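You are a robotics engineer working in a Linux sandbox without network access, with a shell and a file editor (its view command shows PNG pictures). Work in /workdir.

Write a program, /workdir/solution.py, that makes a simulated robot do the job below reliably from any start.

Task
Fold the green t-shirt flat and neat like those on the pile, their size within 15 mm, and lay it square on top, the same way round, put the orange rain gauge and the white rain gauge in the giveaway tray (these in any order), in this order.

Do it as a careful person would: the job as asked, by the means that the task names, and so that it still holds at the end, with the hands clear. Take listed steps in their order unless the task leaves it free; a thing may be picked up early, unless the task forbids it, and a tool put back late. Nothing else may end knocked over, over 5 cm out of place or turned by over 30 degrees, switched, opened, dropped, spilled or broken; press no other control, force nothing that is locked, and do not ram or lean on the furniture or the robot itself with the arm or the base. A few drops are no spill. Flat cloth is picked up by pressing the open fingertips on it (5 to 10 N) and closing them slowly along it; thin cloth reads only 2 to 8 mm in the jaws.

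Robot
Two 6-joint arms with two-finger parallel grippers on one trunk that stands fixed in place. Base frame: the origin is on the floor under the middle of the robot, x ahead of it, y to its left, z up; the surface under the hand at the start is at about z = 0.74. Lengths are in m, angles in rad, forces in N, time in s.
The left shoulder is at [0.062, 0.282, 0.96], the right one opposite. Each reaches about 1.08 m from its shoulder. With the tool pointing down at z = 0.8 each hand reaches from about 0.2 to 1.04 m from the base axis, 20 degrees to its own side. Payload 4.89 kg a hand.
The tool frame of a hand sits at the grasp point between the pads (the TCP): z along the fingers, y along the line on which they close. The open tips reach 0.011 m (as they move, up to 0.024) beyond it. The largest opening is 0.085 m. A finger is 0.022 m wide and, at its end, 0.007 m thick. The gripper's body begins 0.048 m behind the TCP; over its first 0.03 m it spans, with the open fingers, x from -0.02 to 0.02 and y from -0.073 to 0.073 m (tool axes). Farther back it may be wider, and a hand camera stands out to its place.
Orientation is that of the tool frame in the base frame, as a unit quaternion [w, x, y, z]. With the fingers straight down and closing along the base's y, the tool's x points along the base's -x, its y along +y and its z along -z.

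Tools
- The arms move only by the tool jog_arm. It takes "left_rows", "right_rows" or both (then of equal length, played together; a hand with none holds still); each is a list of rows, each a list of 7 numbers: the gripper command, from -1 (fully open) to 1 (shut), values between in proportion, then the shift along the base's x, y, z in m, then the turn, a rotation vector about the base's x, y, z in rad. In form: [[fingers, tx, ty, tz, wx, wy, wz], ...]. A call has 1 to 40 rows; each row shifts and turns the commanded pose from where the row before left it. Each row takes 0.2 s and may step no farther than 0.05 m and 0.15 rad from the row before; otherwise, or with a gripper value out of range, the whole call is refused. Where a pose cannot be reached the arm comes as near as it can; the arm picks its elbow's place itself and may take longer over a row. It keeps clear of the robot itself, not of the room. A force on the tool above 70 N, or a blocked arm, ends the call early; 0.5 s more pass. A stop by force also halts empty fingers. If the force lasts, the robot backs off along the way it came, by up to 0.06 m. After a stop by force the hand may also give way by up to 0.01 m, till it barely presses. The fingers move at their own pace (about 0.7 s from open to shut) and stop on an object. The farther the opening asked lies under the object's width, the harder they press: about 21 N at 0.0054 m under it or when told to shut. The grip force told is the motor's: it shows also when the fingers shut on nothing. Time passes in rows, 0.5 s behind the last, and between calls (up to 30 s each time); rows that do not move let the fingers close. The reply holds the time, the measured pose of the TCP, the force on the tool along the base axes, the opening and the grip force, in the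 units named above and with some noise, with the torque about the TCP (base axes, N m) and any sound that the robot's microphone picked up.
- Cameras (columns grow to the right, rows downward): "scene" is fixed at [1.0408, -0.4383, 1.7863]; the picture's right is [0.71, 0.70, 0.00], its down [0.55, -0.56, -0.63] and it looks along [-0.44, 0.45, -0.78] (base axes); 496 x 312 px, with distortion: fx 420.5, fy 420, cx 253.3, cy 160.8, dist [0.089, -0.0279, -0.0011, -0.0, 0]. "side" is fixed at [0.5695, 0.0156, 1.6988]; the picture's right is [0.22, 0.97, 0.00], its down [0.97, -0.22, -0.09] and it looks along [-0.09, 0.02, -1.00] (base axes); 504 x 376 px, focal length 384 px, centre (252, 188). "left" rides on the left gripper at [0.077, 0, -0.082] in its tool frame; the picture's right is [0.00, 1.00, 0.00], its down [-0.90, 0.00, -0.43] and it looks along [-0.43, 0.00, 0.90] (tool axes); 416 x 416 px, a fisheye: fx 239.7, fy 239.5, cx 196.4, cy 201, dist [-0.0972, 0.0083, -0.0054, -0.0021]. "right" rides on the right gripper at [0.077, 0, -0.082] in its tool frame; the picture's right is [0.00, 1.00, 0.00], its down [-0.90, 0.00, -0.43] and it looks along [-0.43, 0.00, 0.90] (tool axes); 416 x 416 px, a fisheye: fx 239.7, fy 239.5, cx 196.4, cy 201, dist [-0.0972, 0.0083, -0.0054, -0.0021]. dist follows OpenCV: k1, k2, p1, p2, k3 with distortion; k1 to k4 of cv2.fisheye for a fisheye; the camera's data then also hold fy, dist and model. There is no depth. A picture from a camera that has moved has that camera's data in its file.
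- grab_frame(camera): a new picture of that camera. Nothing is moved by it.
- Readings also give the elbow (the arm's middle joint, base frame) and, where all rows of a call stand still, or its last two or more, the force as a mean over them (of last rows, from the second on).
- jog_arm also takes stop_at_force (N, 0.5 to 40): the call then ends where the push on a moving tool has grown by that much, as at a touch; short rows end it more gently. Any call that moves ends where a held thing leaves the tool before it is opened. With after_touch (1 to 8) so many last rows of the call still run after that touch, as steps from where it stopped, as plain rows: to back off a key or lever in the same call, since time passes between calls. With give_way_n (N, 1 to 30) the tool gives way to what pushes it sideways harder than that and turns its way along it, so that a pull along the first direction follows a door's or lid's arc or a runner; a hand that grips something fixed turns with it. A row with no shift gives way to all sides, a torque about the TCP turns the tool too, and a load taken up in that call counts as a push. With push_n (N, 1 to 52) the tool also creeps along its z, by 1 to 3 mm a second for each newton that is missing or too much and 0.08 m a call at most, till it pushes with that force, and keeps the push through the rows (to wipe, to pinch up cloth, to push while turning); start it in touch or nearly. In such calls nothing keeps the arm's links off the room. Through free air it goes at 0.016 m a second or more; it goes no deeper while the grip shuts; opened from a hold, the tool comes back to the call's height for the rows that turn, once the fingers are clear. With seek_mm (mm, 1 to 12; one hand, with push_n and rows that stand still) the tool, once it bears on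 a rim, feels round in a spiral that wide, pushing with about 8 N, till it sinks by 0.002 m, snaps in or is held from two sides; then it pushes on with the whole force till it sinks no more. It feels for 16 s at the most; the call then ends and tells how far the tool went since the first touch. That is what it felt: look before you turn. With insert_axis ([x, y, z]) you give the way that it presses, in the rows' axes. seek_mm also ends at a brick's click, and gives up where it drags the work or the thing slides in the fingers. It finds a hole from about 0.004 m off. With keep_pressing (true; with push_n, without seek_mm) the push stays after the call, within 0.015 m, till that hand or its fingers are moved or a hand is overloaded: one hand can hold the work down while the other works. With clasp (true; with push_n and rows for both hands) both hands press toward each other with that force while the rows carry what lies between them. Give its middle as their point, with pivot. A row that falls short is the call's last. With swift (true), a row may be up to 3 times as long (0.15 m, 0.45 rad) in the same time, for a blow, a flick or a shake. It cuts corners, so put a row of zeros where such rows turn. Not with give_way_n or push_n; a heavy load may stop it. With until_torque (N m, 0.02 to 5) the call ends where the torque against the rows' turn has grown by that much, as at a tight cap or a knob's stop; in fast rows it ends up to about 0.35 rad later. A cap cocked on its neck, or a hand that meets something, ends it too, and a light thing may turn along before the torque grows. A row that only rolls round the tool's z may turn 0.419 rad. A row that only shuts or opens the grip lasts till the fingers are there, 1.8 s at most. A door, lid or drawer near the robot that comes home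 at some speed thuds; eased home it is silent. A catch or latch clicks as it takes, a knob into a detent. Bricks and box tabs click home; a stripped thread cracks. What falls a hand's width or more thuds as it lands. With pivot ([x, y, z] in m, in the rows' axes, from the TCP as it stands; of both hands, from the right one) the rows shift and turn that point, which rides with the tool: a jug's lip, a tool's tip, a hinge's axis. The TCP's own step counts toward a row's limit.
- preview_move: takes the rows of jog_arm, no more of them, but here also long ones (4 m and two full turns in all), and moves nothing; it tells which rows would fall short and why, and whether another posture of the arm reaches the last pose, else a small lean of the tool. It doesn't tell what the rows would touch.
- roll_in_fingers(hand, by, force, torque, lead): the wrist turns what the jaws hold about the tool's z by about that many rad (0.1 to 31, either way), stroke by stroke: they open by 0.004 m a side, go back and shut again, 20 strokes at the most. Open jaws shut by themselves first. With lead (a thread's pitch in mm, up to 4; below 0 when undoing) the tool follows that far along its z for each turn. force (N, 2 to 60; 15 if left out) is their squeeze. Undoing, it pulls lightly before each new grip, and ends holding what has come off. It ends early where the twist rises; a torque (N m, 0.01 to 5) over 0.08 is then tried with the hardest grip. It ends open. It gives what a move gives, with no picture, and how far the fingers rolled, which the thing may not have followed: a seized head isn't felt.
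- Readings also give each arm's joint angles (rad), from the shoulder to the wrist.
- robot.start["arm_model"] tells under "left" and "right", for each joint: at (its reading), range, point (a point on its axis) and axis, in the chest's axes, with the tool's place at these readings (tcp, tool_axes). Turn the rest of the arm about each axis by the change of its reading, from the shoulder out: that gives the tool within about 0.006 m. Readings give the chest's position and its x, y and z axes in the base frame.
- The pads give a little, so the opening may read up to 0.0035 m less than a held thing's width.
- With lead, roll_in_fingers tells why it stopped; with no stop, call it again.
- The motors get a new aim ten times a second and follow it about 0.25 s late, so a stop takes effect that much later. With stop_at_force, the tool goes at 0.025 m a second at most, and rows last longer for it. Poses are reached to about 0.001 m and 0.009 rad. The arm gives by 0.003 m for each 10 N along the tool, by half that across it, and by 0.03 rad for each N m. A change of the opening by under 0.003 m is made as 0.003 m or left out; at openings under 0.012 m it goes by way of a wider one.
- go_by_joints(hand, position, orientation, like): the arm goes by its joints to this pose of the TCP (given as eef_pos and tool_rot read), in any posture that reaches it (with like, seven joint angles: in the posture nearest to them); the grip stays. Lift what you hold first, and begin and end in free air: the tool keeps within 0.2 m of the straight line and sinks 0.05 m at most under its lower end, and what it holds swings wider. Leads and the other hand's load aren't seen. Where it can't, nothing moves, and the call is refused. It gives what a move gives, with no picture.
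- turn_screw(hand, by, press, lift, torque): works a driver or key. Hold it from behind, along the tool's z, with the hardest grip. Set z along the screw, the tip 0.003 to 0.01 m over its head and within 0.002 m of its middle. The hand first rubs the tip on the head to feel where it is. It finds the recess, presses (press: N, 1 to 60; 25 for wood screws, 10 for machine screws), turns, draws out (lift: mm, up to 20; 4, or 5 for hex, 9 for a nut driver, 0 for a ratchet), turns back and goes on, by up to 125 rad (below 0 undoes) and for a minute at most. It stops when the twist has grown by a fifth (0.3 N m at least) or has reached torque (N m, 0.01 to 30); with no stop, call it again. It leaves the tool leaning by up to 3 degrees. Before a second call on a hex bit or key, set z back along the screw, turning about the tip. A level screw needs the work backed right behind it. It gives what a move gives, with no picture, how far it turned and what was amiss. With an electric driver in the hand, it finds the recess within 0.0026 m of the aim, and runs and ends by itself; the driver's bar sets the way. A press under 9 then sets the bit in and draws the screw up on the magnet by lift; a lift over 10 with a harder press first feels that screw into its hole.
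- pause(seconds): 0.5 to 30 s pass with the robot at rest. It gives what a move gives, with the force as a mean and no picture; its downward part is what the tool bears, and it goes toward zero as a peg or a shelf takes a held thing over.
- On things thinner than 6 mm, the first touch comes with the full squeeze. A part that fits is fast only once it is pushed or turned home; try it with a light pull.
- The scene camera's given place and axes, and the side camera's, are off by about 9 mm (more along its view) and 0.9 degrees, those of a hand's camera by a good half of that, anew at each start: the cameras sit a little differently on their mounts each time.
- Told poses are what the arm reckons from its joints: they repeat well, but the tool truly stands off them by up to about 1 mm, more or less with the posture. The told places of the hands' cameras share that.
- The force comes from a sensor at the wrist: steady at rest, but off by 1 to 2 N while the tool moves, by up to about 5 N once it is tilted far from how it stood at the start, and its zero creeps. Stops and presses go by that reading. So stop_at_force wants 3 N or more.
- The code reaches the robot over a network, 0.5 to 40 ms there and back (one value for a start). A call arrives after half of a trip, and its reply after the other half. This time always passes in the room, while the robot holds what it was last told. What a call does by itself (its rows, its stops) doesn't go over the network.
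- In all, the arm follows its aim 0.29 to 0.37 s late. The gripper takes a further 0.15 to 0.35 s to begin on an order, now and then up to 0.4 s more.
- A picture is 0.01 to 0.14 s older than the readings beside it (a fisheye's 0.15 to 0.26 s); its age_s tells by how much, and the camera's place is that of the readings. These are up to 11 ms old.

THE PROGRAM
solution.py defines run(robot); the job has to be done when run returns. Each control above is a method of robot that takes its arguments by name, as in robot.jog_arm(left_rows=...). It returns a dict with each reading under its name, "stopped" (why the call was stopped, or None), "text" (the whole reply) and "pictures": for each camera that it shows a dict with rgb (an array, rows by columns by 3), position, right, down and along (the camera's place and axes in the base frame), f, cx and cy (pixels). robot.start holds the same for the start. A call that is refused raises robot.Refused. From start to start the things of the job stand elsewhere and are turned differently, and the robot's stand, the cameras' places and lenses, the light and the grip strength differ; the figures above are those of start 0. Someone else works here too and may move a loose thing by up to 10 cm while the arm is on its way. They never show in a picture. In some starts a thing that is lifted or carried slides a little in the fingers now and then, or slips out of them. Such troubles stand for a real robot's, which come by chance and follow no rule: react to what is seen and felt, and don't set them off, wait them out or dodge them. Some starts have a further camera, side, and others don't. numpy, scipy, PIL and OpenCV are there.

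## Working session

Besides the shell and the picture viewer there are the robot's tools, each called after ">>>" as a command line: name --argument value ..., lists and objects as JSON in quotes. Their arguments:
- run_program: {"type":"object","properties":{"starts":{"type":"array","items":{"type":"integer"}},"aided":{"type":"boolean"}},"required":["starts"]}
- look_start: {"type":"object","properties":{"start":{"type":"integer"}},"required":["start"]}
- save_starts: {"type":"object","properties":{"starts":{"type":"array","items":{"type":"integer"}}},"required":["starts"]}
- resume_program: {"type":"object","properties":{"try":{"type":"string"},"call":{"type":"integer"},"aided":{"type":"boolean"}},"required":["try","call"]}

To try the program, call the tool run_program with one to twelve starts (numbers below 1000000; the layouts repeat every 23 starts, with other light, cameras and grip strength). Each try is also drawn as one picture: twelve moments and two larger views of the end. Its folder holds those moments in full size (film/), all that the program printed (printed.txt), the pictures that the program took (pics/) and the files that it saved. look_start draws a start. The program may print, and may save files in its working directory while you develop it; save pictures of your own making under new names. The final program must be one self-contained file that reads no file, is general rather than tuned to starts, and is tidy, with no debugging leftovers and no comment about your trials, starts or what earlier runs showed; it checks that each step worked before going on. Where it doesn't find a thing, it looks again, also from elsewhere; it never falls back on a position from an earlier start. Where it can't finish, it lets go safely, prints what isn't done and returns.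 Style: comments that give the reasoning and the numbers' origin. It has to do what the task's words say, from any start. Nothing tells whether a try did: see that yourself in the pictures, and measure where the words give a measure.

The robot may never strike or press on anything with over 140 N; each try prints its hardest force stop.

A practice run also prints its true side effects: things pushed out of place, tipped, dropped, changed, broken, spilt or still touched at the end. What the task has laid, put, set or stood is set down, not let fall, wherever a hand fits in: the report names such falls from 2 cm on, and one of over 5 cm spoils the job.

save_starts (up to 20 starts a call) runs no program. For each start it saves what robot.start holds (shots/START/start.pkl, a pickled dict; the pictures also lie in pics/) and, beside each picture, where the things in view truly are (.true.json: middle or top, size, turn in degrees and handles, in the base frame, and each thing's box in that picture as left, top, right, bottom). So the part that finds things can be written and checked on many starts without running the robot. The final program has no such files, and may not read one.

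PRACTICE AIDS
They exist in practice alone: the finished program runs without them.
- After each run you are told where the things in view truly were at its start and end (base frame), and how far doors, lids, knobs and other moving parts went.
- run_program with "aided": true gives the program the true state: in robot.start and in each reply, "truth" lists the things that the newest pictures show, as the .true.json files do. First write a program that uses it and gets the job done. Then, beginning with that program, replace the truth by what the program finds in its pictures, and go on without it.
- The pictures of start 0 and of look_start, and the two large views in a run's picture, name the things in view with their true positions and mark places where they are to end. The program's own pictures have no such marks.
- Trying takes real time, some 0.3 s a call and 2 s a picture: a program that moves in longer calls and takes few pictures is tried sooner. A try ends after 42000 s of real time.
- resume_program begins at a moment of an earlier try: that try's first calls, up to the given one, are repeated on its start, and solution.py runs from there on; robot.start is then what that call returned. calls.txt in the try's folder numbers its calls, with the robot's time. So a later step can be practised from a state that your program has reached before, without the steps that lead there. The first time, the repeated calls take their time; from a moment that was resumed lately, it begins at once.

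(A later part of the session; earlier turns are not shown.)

View /workdir/tmp/m2.png

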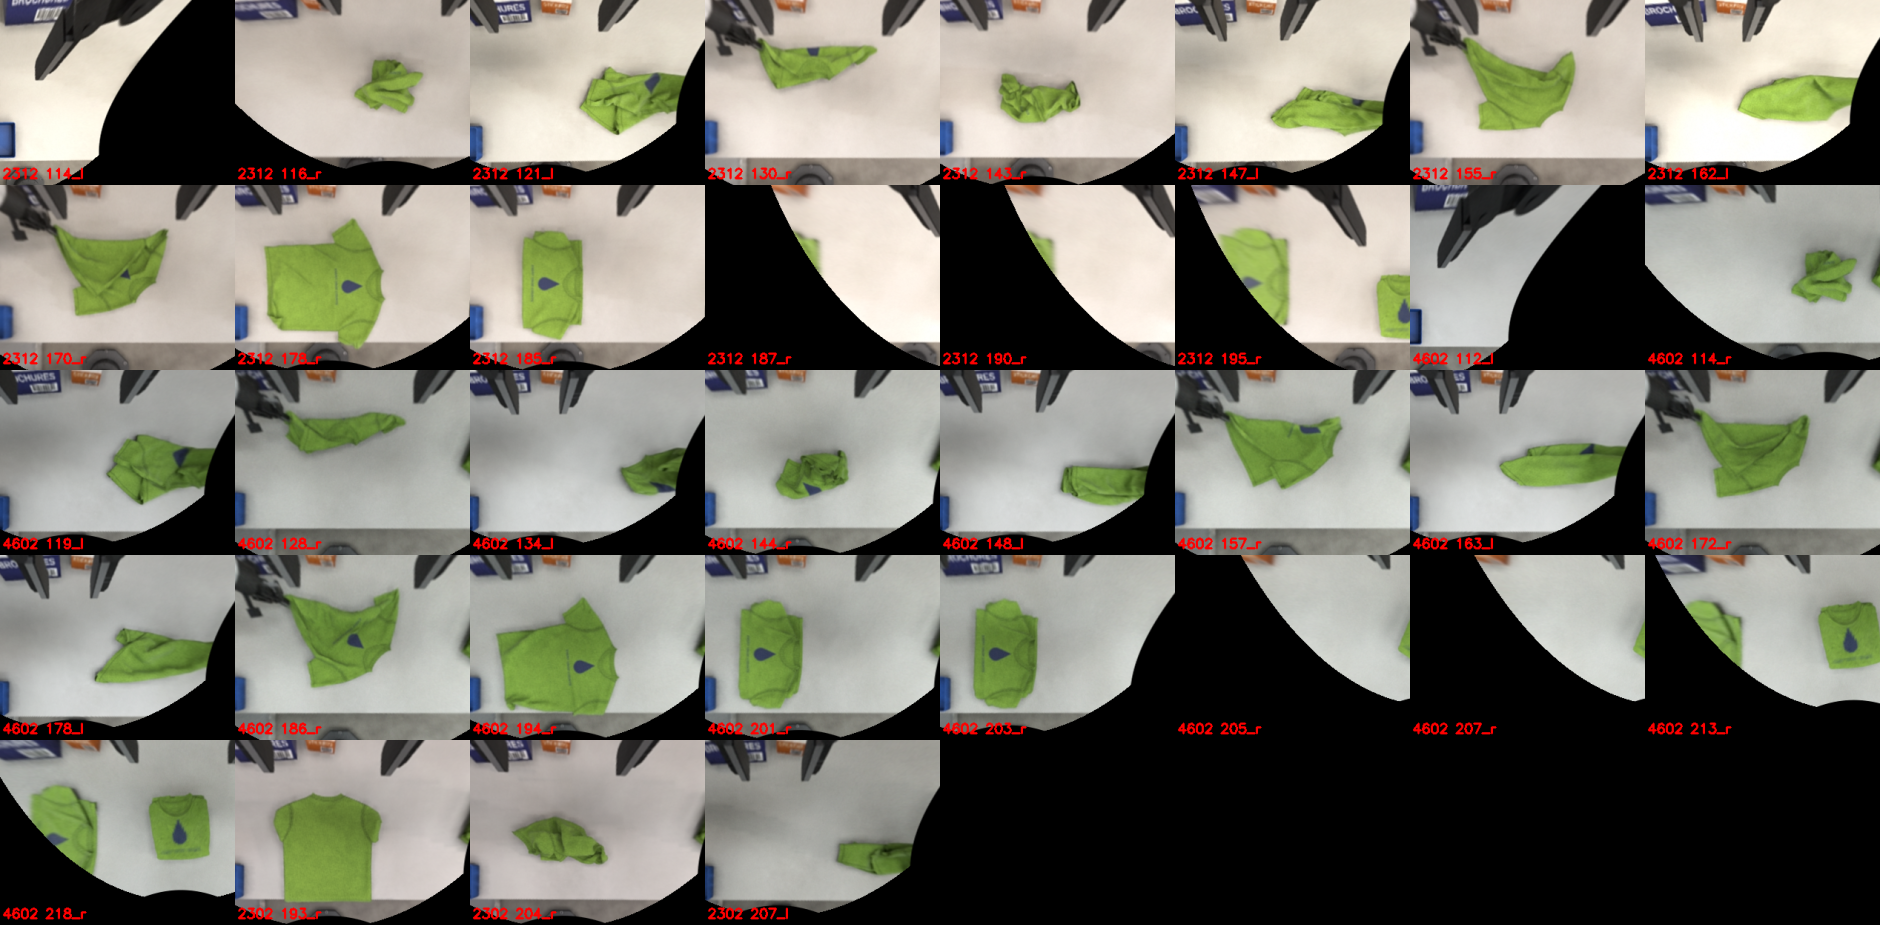

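```bash
cd /workdir && wc -l src/*.py && cat src/a_kinematics.py src/b_pictures.py
```

```text
  274 src/a_kinematics.py
  293 src/b_pictures.py
  133 src/c_arms.py
  274 src/d_things.py
  148 src/e_pile.py
  433 src/f_shirt.py
   41 src/g_run.py
 1596 total
"""Fold the green t-shirt, lay it on the pile, then stand both rain gauges in the giveaway tray.

Spreading and folding the shirt takes two hands and most of the table that both can reach. So the gauges and
the tray are first set aside, and the pile is pushed into the hands' common reach; tray and pile go back to
their places afterwards. Everything is found with the hand cameras. Places on the table are complex numbers
x + iy in the base frame, and ways (directions) are complex numbers of size 1.
"""
import re
from contextlib import suppress
from functools import lru_cache
from itertools import cycle, product

import cv2
import numpy as np
from scipy import ndimage
from scipy.optimize import least_squares
from scipy.spatial import cKDTree
from scipy.spatial.distance import cdist
from scipy.spatial.transform import Rotation

HANDS = ("left", "right")
SIDE = {"left": 1.0, "right": -1.0}
UP = np.array([0.0, 0.0, 1.0])
TABLE = 0.74


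class Setback(Exception):
    """A step did not work out; the caller lets go, looks again and goes on from what it sees."""


def cx(xy):
    return xy[..., 0] + 1j * xy[..., 1]


def vec(z):
    return np.stack([np.real(z), np.imag(z)], -1)


def xyz(point, z):
    return np.stack(np.broadcast_arrays(np.real(point), np.imag(point), z), -1).astype(float)


def direction(z):
    return z / (abs(z) + 1e-12)


def turned(angle):
    return np.exp(1j * angle)


def wrap(angle):
    return (angle + np.pi) % (2 * np.pi) - np.pi


# ---------------------------------------------------------------------------------------------------------
# Tool poses, reach and clearance

# The arms' geometry and joint ranges, as in robot.start["arm_model"]; the shoulder's range is cut where the
# elbow would meet the mast behind it.
BASE = {h: np.array([0.06, 0.42 * SIDE[h], 0.96]) for h in HANDS}
UPPER_ARM, FOREARM, WRIST_OFFSET, WRIST_LINK, TOOL_LENGTH = 0.425, 0.392, 0.134, 0.1, 0.242
JOINT_LOW = np.array([-2.967, -0.9, 0.035, -1.152, -2.967, -3.054])
JOINT_HIGH = np.array([2.967, 1.955, 2.862, 4.765, 2.967, 3.054])
FINGERS_DOWN = Rotation.from_quat([0, 1, 0, 0])
MAX_OPENING = 0.085
TIPS, OPEN_TIPS = 0.023, 0.011  # how far the nearly shut and the open fingers end beyond the TCP

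# An arm is covered by rows of balls between its points (first, last, count, radius): fingers, palm, the hand's
# body, camera, two wrist links, forearm and upper arm. The robot's own guard halts an arm when these balls are
# about 0.01 from each other or from the beam that carries the arms, as preview_move tells.
HAND_POINTS = [[0, 0, 0], [0, 0, -0.04], [0, -0.035, -0.07], [0, 0.035, -0.07], [0, 0, -0.11], [0.077, 0, -0.1]]
BALL_ROWS = ((0, 1, 3, 0.034), (2, 3, 3, 0.03), (4, 6, 7, 0.042), (5, 5, 1, 0.025), (6, 7, 5, 0.05), (7, 8, 5, 0.05),
             (8, 9, 12, 0.05), (10, 11, 9, 0.09))
BALL_WEIGHTS = np.vstack([np.linspace(*np.eye(12)[[first, last]], count) for first, last, count, _ in BALL_ROWS])
BALL_RADII = np.concatenate([[radius] * count for *_, count, radius in BALL_ROWS])
HAND_BALLS, UPPER_ARM_BALLS = slice(19), slice(-9, None)
BEAM = np.array([[0.12, y, 0.77, 0.045] for y in np.linspace(-0.52, 0.52, 41)])
CLEARANCE = 0.028


def pose(point, z, yaw=0.0, lean=0j):
    """A tool pose as six numbers: place, yaw (not wrapped; at 0 the fingers close along y), and the lean,
    which is the way toward which the fingers point times their angle from straight down."""
    return np.array([point.real, point.imag, z, yaw, lean.real, lean.imag], float)


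def rotation_of(p):
    return Rotation.from_rotvec([p[5], -p[4], 0]) * Rotation.from_euler("z", p[3]) * FINGERS_DOWN


def shifted(p, by=0j, dz=0.0):
    return p + pose(by, dz)


def advanced(p, distance):
    """The pose moved along its fingers."""
    step = rotation_of(p).apply(distance * UP)
    return shifted(p, cx(step), step[2])


def outward(hand, point):
    """Heading of the arm's plane when its tool is over a point."""
    ray = point - cx(BASE[hand])
    return np.angle(ray) + SIDE[hand] * np.arcsin(WRIST_OFFSET / max(abs(ray), 0.2))


def posture(hand, p):
    """Joint angles and the places of elbow, wrist and wrist end with the elbow up, or None if out of reach."""
    side, axes = SIDE[hand], rotation_of(p).as_matrix()
    end = p[:3] - TOOL_LENGTH * axes[:, 2] - BASE[hand]
    if abs(cx(end)) < WRIST_OFFSET + 0.02:
        return None
    pan = np.angle(cx(end)) + side * np.arcsin(WRIST_OFFSET / abs(cx(end)))
    out, across = np.array([[np.cos(pan), np.sin(pan), 0], [-np.sin(pan), np.cos(pan), 0]])
    link = (axes[:, 2] @ out) * UP - axes[2, 2] * out
    link /= np.linalg.norm(link) + 1e-12
    wrist = end - WRIST_LINK * link
    r, z = wrist @ out, wrist[2]
    cosine = (r * r + z * z - UPPER_ARM ** 2 - FOREARM ** 2) / (2 * UPPER_ARM * FOREARM)
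    if abs(cosine) > 1:
        return None
    bend = np.arccos(cosine)
    lift = np.arctan2(r, z) - np.arctan2(FOREARM * np.sin(bend), UPPER_ARM + FOREARM * cosine)
    pitch = (lift + bend + np.arctan2(link[2], link @ out) + 1.35) % (2 * np.pi) - 1.35
    swing = wrap(np.pi / 2 + side * np.arcsin(np.clip(axes[:, 2] @ across, -1, 1)))
    # The wrist cannot roll over, so the yaw tells which way round it has turned.
    twist = p[3] - pan
    roll = side * (twist + wrap(np.arctan2(-axes[:, 1] @ link, -axes[:, 0] @ link) - twist))
    elbow = UPPER_ARM * (np.sin(lift) * out + np.cos(lift) * UP)
    return np.array([-side * pan, lift, bend, pitch, swing, roll]), BASE[hand] + np.array([elbow, r * out + z * UP, end])


def limbs(hand, p):
    """Middles and radii of the balls that cover the arm."""
    joints, (elbow, wrist, end) = posture(hand, p)
    inward = -SIDE[hand] * WRIST_OFFSET * xyz(1j * turned(-SIDE[hand] * joints[0]), 0)
    points = np.vstack([p[:3] + rotation_of(p).apply(HAND_POINTS), end, wrist + inward, wrist, elbow, elbow + inward,
                        BASE[hand] + inward])
    return np.c_[BALL_WEIGHTS @ points, BALL_RADII]


def gap(first, second):
    return np.min(cdist(first[:, :3], second[:, :3]) - first[:, 3:] - second[:, 3])


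def reachable(hand, p, bend=0.3):
    """In reach with the elbow still bent, off the joints' stops, and with the hand clear of its own upper arm
    and of the beam."""
    found = posture(hand, p)
    if found is None:
        return False
    joints = found[0]
    if joints[2] < bend or np.any(joints < JOINT_LOW + 0.06) or np.any(joints > JOINT_HIGH - 0.06):
        return False
    balls = limbs(hand, p)
    return bool(gap(balls[HAND_BALLS], np.vstack([balls[UPPER_ARM_BALLS], BEAM])) > 0.02)


def leaned(hand, point, z, yaw=0.0, lean=0j, beyond=0.0):
    """The pose that the arm reaches with the least further lean (outward, or inward near its base), or None.
    The place is that of the point which lies `beyond` the TCP."""
    way = turned(outward(hand, point)) * np.sign(abs(point - cx(BASE[hand])) - 0.5)
    for more in np.arange(0, 1.3, 0.05):
        p = advanced(pose(point, z, yaw, lean + more * way), -beyond)
        if reachable(hand, p):
            return p
    return None


def nearly_over(hand, point, z):
    """The pose over a point, or as little nearer to the arm's base as the reach demands."""
    inward = direction(cx(BASE[hand]) - point)
    poses = (leaned(hand, point + distance * inward, z) for distance in np.arange(0, 0.5, 0.02))
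    return next((p for p in poses if p is not None), None)


def least_gap(path, checks=8):
    """The least distance between the arms on straight moves along a path of pose pairs."""
    least = 1.0
    for a, b in zip(path, path[1:]):
        for k in np.arange(1, checks + 1) / checks:
            between = {h: a[h] + k * (b[h] - a[h]) for h in HANDS}
            if all(posture(h, p) for h, p in between.items()):
                least = min(least, gap(*[limbs(h, between[h]) for h in HANDS]))
    return least


def in_reach(*steps):
    return all(p is not None for step in steps for p in step.values())


def pinch_options(hand, point, closing, surface, turn, shift):
    """Costs and poses for pinching cloth. The tool leans only about the line on which the fingers close,
    so both tips bear on the cloth; where that is not enough, that line swivels."""
    options = []
    for swivel in (0, 0.4, -0.4, 0.8, -0.8, 1.2, -1.2, 1.57):
        for half_turns in (-1, 0, 1):
            yaw = wrap(np.angle(closing) - np.pi / 2 + swivel) + half_turns * np.pi
            twist = max(abs(yaw - outward(hand, point)), abs(yaw + turn - outward(hand, point + shift)))
            for lean in (0, 0.17, -0.17, 0.34, -0.34, 0.5, -0.5, 0.65, -0.65) if twist < 2.8 else ():
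                # A leaning tip, 0.022 wide, meets the cloth with its corner.
                tips = pose(point, surface - 0.0005 + 0.008 * abs(np.sin(lean)), yaw, lean * turned(yaw))
                options.append((abs(swivel) + 0.8 * abs(lean) + 0.1 * twist, advanced(tips, 0.001 - TIPS)))
    return sorted(options, key=lambda option: option[0])


def plan_pinch(targets, surface=TABLE, turn=0.0, shift=0j, standing=None):
    """The cheapest poses for one or two hands that are in reach and clear of each other, or None.
    targets holds (point, closing way) by hand; the wrists keep room for the turn and shift to come;
    standing is the pose of a hand that stays."""
    options = {h: pinch_options(h, *targets[h], surface, turn, shift) if h in targets else [(0, standing)]
               for h in HANDS}

    @lru_cache(None)
    def balls(hand, k):
        """The arm at the pinch and on its way down to it."""
        low = options[hand][k][1]
        high = shifted(low, dz=0.08 * (hand in targets))
        fits = reachable(hand, low) and reachable(hand, high, 0.15) if hand in targets else posture(hand, low)
        return fits and (limbs(hand, low), limbs(hand, high))

    costs = np.add.outer(*[[option[0] for option in options[h]] for h in HANDS])
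    for i, j in zip(*np.unravel_index(np.argsort(costs, axis=None, kind="stable"), costs.shape)):
        left, right = balls("left", i), balls("right", j)
        if left and right and min(map(gap, left, right)) > CLEARANCE:
            return {h: options[h][k][1] for h, k in zip(HANDS, (i, j)) if h in targets}
    return None


def turn_between(first, last):
    """The turn from one line between the hands to another, the way round that does not cross the arms."""
    return np.angle(last / 1j) - np.angle(first / 1j)


class Hold:
    """Cloth pinched by both hands: the middle between the fingertips and the line from the right to the left.
    Hands that hold a fold keep the lean with which they took it; at loose corners they need not."""

    def __init__(self, poses, corners=False):
        self.poses = {h: pose(cx(p), p[2], p[3]) for h, p in poses.items()} if corners else poses
        left, right = (cx(advanced(poses[h], TIPS)) for h in HANDS)
        self.middle, self.line = (left + right) / 2, left - right

    def at(self, middle, line, z, tilt=0.0, lean=0j):
        """Poses with the fingertips at the ends of line, the left ones lower by tilt. The tools turn along with
        the cloth, and each wrist leans out to its own side if the arms come too near. A pose that cannot be is None."""
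        turn = turn_between(self.line, line)
        leans = {h: cx(p[4:]) * turned(turn) + lean for h, p in self.poses.items()}
        # Leaning by over 0.75 near the table would bring the hand's camera down on it.
        leans = {h: lean * 0.75 / max(abs(lean), 0.75) for h, lean in leans.items()}
        best, most = dict.fromkeys(HANDS), CLEARANCE - 0.012
        for apart in sorted(product((0, 0.12, 0.24, 0.36), repeat=2), key=sum):
            poses = {h: leaned(h, middle + SIDE[h] * line / 2, z - SIDE[h] * tilt / 2, p[3] + turn,
                               leans[h] - 1j * SIDE[h] * apart[h == "right"], TIPS)
                     for h, p in self.poses.items()}
            room = gap(*[limbs(h, poses[h]) for h in HANDS]) if in_reach(poses) else 0
            if room > most:
                best, most = poses, room
            if room == 0 or room > CLEARANCE + 0.005:
                break
        return best

    def nearest(self, way, middle, *args, **options):
        """That middle, or as little farther that way as the hands need to be there with some reach to spare."""
        middles = middle + way * np.arange(0, 0.23, 0.01)
        return next((m for m in middles if in_reach(self.at(m - 0.01 * way, *args, **options))), middle)

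    def swung(self, first, last, tilt=0.0):
        """Steps from one (middle, line, height) to another along which the hands keep their distance."""
        (a, line, low), (b, end, high) = first, last
        turn = turn_between(line, end)
        shares = np.linspace(0, 1, 2 + int(abs(turn) / 0.35 + (abs(b - a) + abs(high - low)) / 0.25))[1:]
        return [self.at(a + k * (b - a), line * abs(end / line) ** k * turned(k * turn), low + k * (high - low), k * tilt)
                for k in shares]
# ---------------------------------------------------------------------------------------------------------
# Pictures

AXES = ("right", "down", "along")


def project(cam, points):
    """Pixels of points in a hand camera (cv2.fisheye's model); the lens shows about 1 rad round its axis."""
    x, y, z = ((points - cam["position"]) @ cam[axis] for axis in AXES)
    r, k = np.hypot(x, y) + 1e-12, cam["dist"]
    t = np.arctan2(r, z)
    scale = t * np.polyval([k[3], k[2], k[1], k[0], 1], t * t) / r
    pixels = np.stack([cam["cx"] + cam["f"] * x * scale, cam["cy"] + cam["fy"] * y * scale], -1)
    return np.where(t[..., None] < 1.0, pixels, -9)


def colours(cam, points, z):
    """The picture's colours at a table of points at one height; black where they are out of view."""
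    pixels = project(cam, xyz(points, z)).astype(np.float32)
    return cv2.remap(cam["rgb"], pixels[..., 0], pixels[..., 1], cv2.INTER_LINEAR).astype(np.float32)


def remounted(cam, error):
    """The camera shifted and turned by an error that is given along its own axes."""
    axes = np.array([cam[k] for k in AXES]).T
    true_axes = axes @ Rotation.from_rotvec(error[3:]).as_matrix()
    return {**cam, "position": cam["position"] + axes @ error[:3], **dict(zip(AXES, true_axes.T))}


def fit_mount(sightings, guess):
    """A hand camera's mount error, a mark's place and the misfit in pixels, from the mark's pixels in many poses.
    The weights are 0.3 px of noise and the mount's stated tolerance of 5 mm and half a degree."""
    def misfit(x):
        pixels = [project(remounted(cam, x[:6]), x[6:]) - pixel for cam, pixel in sightings]
        return np.concatenate([np.ravel(pixels) / 0.3, x[:3] / 0.005, x[3:6] / 0.009])
    fit = least_squares(misfit, np.r_[np.zeros(6), guess], loss="soft_l1", f_scale=2, x_scale=0.01)
    return fit.x[:6], fit.x[6:], 0.3 * np.sqrt(np.mean(fit.fun[:-6] ** 2))


class Grid:
    """A level raster between two corners, drawn as the robot sees it: ahead is up, left is left."""

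    def __init__(self, low, high, step):
        self.corner, self.step = high, step
        rows, columns = np.indices(np.round(vec(high - low) / step).astype(int))
        self.points = self.place(rows, columns)

    def place(self, rows, columns):
        return self.corner - self.step * (rows + 1j * columns)

    def index(self, points):
        return np.moveaxis(vec(self.corner - points), -1, 0) / self.step


def around(point, radius, step):
    return Grid(point - radius * (1 + 1j), point + radius * (1 + 1j), step)


def inside(points, middle, way, size):
    """Which points lie in a rectangle whose size is its length along way + i * its width."""
    off = (points - middle) / way
    return (np.abs(off.real) < size.real / 2) & (np.abs(off.imag) < size.imag / 2)


def least_box(points, way):
    """Middle, way (of its four, the nearest to the given one) and size of the least rectangle round points."""
    turn = turned(np.radians(cv2.minAreaRect((vec(points) * 1e3).astype(np.float32))[2]))
    turn *= 1j ** np.round(np.angle(way / turn) / (np.pi / 2))
    points = points / turn
    low, high = complex(points.real.min(), points.imag.min()), complex(points.real.max(), points.imag.max())
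    return turn * (low + high) / 2, turn, high - low


def chroma(view):
    """Shares of red, green and blue, which shadows hardly change."""
    view = cv2.GaussianBlur(view, (0, 0), 0.8) + 3
    return np.moveaxis(view / view.sum(-1, keepdims=True), -1, 0)


def blobs(mask, least):
    """The connected parts of a mask that have at least so many cells, largest first."""
    labels, _ = ndimage.label(mask)
    sizes = np.bincount(labels.ravel())[1:]
    return [labels == k + 1 for k in np.argsort(-sizes) if sizes[k] >= least]


def brightness_steps(cam, line, way, distances):
    """How the brightness jumps across a line in the table's plane that is shifted that way by each distance."""
    light = np.log(colours(cam, line + way * distances[:, None], TABLE).mean(-1) + 20)
    return np.median(ndimage.gaussian_filter1d(light, 1.5, axis=0, order=1), axis=1)


# The gauges are tubes, 0.04 wide at the mouth, on dark feet 0.048 wide.
GAUGES = ("orange", "white")
GAUGE_HEIGHT, FOOT_TOP = 0.095, 0.004
TRAY_SIZE, TRAY_RIM = 0.16 + 0.13j, TABLE + 0.04


def gauge_scores(cam, colour, places):
    """How much each place looks like that gauge standing on the table, as the least of four log contrasts. The white
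    tube has the table's colour, but both show a lighter tube, a dark mouth and the front of a dark foot, which is
    grey unlike the tray's blue wall."""
    places = places[:, None]
    arc = direction(cx(cam["position"]) - places) * turned(np.linspace(-1.3, 1.3, 9))
    foot = colours(cam, places + 0.0205 * arc, TABLE + FOOT_TOP) + 10
    grey, foot = 1.1 - 1.3 * np.abs(np.log(foot[..., 2] / foot[..., 0])).mean(1), foot.max(-1)
    ground = colours(cam, places + 0.03 * arc, TABLE).max(-1) + 10
    base, wall = (colours(cam, places + 0.018 * arc[:, 3:6], TABLE + height) + 10 for height in (0.025, 0.06))
    mouth = colours(cam, places + 0.011 * turned(np.arange(6) * np.pi / 3), TABLE + GAUGE_HEIGHT) + 10
    ring = np.sort(np.log(ground / foot), 1)[:, :6].mean(1)
    tube = np.log(np.minimum(wall.max(-1).min(1), 1.15 * base.max(-1).mean(1)) / foot.mean(1)) + 0.1
    hollow = np.log(ground.mean(1) / mouth.min(-1).mean(1)) + 0.2
    red, green_, blue = np.log(wall.mean(1)).T
    orange = red - blue > 0.35
    tinted = orange if colour == "orange" else ~orange & (np.abs(red - green_) < 0.2)
    return np.min([ring, tube, hollow, grey], 0) * tinted


def find_gauge(cam, colour, places):
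    """The gauge's place, to a millimetre, from among places a few millimetres apart; None if it does not show.
    A gauge in plain view scores 0.6 and more; other things seldom reach 0.5."""
    for _ in range(2):
        places = places.ravel()
        scores = gauge_scores(cam, colour, places)
        place = places[(scores >= scores.max() - 0.1) & (np.abs(places - places[np.argmax(scores)]) < 0.008)].mean()
        places = around(place, 0.008, 0.001).points
    return place if scores.max() > 0.52 else None


def rim_chroma(cam, grid):
    """Chroma at the height of the tray's rim. The table fills most of the view, so it serves as white."""
    view = colours(cam, grid.points, TRAY_RIM)
    return chroma(view / np.median(view[view.sum(-1) > 0], axis=0) * 150)


def find_tray(cam, grid):
    """Middle and long way of the blue rectangle that is nearest to the tray's rim in size, or None."""
    red, green_, blue = rim_chroma(cam, grid)
    best, tolerance = None, 0.05
    for mask in blobs((blue > 0.43) & (green_ > red + 0.035), 0.008 / grid.step ** 2):
        for way in (1, 1j):
            middle, way, size = least_box(grid.points[mask], way)
            if abs(size - TRAY_SIZE) < tolerance:
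                best, tolerance = (middle, way), abs(size - TRAY_SIZE)
    return best


def tray_load(cam, middle, way):
    """Points on each gauge that is in the tray; from right above they are patches on its blue floor."""
    grid = around(middle, 0.2, 0.002)
    red, _, blue = rim_chroma(cam, grid)
    within, orange = inside(grid.points, middle, way, TRAY_SIZE - 0.012 - 0.012j), red > blue + 0.15
    masks = ndimage.binary_fill_holes(orange), (blue < 0.4) & ~ndimage.binary_dilation(orange, iterations=3)
    patches = [blobs(ndimage.binary_opening(mask & within, iterations=3), 0.0007 / grid.step ** 2) for mask in masks]
    return {colour: grid.points[found[0]] for colour, found in zip(GAUGES, patches) if found}


def green(view):
    red, green_, blue = np.moveaxis(view, -1, 0)
    return (green_ > 1.5 * blue + 4) & (green_ > 1.05 * red)


def drops(grid, view):
    """Middle and way to the collar of each dark drop that is printed on green cloth; its point shows the way."""
    cloth, blue, found = green(view), chroma(view)[2], []
    if cloth.any():
        ink = ndimage.binary_fill_holes(cloth) & (blue > 0.5 * (np.median(blue[cloth]) + 0.45))
        for mask in blobs(ink, 0.0012 / grid.step ** 2):
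            middle = grid.points[mask].mean()
            points = grid.points[mask] - middle
            axis = direction(np.sqrt(np.sum(points ** 2)))
            found.append((middle, axis * np.sign(np.sum((points / axis).real ** 3))))
    return found


def find_drop(cam, near, z):
    grid = around(near, 0.13, 0.001)
    return min(drops(grid, colours(cam, grid.points, z)), key=lambda drop: abs(drop[0] - near), default=None)


def cloth_mask(view):
    """Green cloth with its print; the edge lies halfway between the table's colour and the cloth's."""
    sure = green(view)
    if sure.sum() < 50:
        return sure
    tint = cv2.GaussianBlur(view[..., 1] - view[..., 2], (0, 0), 0.8)
    rim = ndimage.binary_dilation(sure, iterations=12) & ~ndimage.binary_dilation(sure, iterations=6)
    edge = tint > 0.5 * (np.median(tint[sure]) + np.median(tint[rim]))
    mask = sure | (edge & ndimage.binary_dilation(sure, iterations=4))
    return ndimage.binary_fill_holes(ndimage.binary_opening(mask))


def resampled(points, step):
    """A closed polygon as points at equal steps."""
    points = np.append(points, points[0])
    run = np.r_[0, np.cumsum(np.abs(np.diff(points)))]
    return np.interp(np.arange(0, run[-1] - step / 2, step), run, points)


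# The flat shirt, measured from above: real toward the collar, imaginary to its left, 0 between the collar's points.
HALF_OUTLINE = np.array([-0.019, -0.014 + 0.03j, 0.058j, -0.05 + 0.149j, -0.135 + 0.265j, -0.213 + 0.195j,
                         -0.197 + 0.167j, -0.478 + 0.168j])
SLEEVE_TIP, HEM_CORNER = HALF_OUTLINE[[4, 7]]
LETTERING, HALF_CHEST = -0.197, 0.178  # the line of letters runs from armpit to armpit
STEP = 0.002
PATTERN = resampled(np.r_[HALF_OUTLINE, HALF_OUTLINE[:0:-1].conj()], STEP)
# Stretches of that outline by distance from the neck: collar with one sleeve, and hem with 0.1 of each seam.
SLEEVE_PIECE, HEM_PIECE = (-0.075, 0.37), (0.63, len(PATTERN) * STEP - 0.63)


def mirrored(point, side):
    return point.real + 1j * side * point.imag


class Shape:
    """Cloth as seen from above: its points, its outline and its print."""

    def __init__(self, grid, view, mask):
        self.grid, self.view, self.points = grid, view, grid.points[mask]
        self.middle, self.area = self.points.mean(), len(self.points) * grid.step ** 2
        contour = max(cv2.findContours(mask.astype(np.uint8), cv2.RETR_EXTERNAL, cv2.CHAIN_APPROX_NONE)[0], key=len)
        columns, rows = ndimage.gaussian_filter1d(contour[:, 0].astype(float), 1.5, axis=0, mode="wrap").T
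        self.line = resampled(grid.place(rows, columns), STEP)
        self.drop = next((middle for middle, _ in drops(grid, view) if np.abs(self.points - middle).min() < 0.005), None)
        # Even a sliver of the drop tells: it is a third bluer than the table, and the cloth is far less blue.
        nearby, blueness = ndimage.binary_dilation(mask, iterations=10), (view[..., 2] + 10) / (view[..., 1] + 10)
        self.shows_print = np.sum(blueness[nearby] > 1.2 * np.median(blueness[nearby & ~mask])) * grid.step ** 2 > 5e-5

    def lettering(self):
        """The middle of the line of small letters under the drop and the way from it to the collar, or None.
        The letters are not resolved, but their line is bluer than the cloth 8 mm above and below it."""
        if self.drop is None:
            return None
        ways, below = turned(np.arange(-np.pi, np.pi, 0.008)), np.arange(0.035, 0.078, 0.001)
        places = self.drop + ways[:, None, None] * (1j * np.linspace(-0.07, 0.07, 48) - below[:, None])
        red, _, blue = chroma(self.view)
        ink = ndimage.map_coordinates(blue - red, self.grid.index(places), order=1)
        ridge = np.clip(ink[:, 8:-8] - np.maximum(ink[:, :-16], ink[:, 16:]), -0.03, 0.15)
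        # Each third of the line has to show, so that a fold over part of it is noticed.
        thirds = ridge.reshape(len(ways), -1, 3, 16).mean(-1)
        i, j = np.unravel_index(np.argmax(thirds.sum(-1)), thirds.shape[:2])
        return (self.drop - ways[i] * below[j + 8], ways[i]) if thirds[i, j].min() > 0.02 else None

    def creases(self, mark):
        """How much the plain cloth of the chest is shaded by folds: the spread of its log brightness between the
        scales of the knit and of the light. The print and the collar are left out; mark is the lettering."""
        own, step = (self.grid.points - mark[0]) / mark[1], self.grid.step
        plain = inside(own, 0.055, 1, 0.15 + 0.16j) & (np.abs(own.real) > 0.011) & (np.abs(own + LETTERING) > 0.085)
        plain &= ndimage.binary_erosion(green(self.view), iterations=round(0.009 / step))
        light = np.log(self.view[..., 1] + 10) * plain
        fine, coarse = (ndimage.gaussian_filter(light, scale / step)[plain]
                        / ndimage.gaussian_filter(1.0 * plain, scale / step)[plain] for scale in (0.003, 0.015))
        return np.std(fine - coarse)

    def notch(self, near):
        """The sharpest inward corner of the outline within 3 cm of a point, or None if it bends under 30 degrees."""
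        bend = np.angle((self.line - np.roll(self.line, 7)) / (np.roll(self.line, -7) - self.line))
        bend[np.abs(self.line - near) > 0.03] = 0
        return self.line[np.argmax(bend)] if bend.max() > 0.5 else None

    def match(self, piece, side=1):
        """Misfit, origin and way of the pattern with that piece laid on the stretch of the outline that fits best."""
        first, last = sorted(int(round(side * end / STEP)) for end in piece)
        part = PATTERN[np.arange(first, last) % len(PATTERN)]
        windows = self.line[(np.arange(len(self.line))[:, None] + np.arange(len(part))) % len(self.line)]
        middles, shape = windows.mean(1), part - part.mean()
        ways = direction((windows - middles[:, None]) @ shape.conj())
        misfits = np.sqrt(np.mean(np.abs(windows - middles[:, None] - ways[:, None] * shape) ** 2, 1))
        k = np.argmin(misfits)
        return misfits[k], middles[k] - ways[k] * part.mean(), ways[k]

    def tip(self, way, near=None):
        """The farthest point that way (within 3 cm of near, if given), and the way from it into the cloth."""
        line = self.line if near is None else self.line[np.argsort(np.abs(self.line - near))[:30]]
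        tip = line[np.argmax((line / way).real)]
        return tip, direction(self.points[np.abs(self.points - tip) < 0.04].mean() - tip)

    def sleeve_tip(self, sides=(1, -1)):
        """The misfit of the flattest sleeve, its tip and the way from there into the cloth."""
        misfit, origin, way, side = min((self.match(SLEEVE_PIECE, side) + (side,) for side in sides), key=lambda m: m[0])
        return (misfit, *self.tip(way * mirrored(0.1 + 1j, side), origin + way * mirrored(SLEEVE_TIP, side)))

    def reach(self, point, way):
        """How far that way from a point the cloth ends."""
        line = (self.line - point) / way
        return line.real[np.abs(line.imag) < 1.5 * STEP].max(initial=0)

    def edge(self, origin, out, half):
        """The line fitted to the edge that lies outward from origin: its middle, its normal and its largest bow."""
        across = np.linspace(-half, half, 21)
        depth = np.array([self.reach(origin + 1j * out * a, out) for a in across])
        slope, offset = np.polyfit(across, depth, 1)
        return origin + out * offset, out * turned(-np.arctan(slope)), np.abs(depth - offset - slope * across).max()
```

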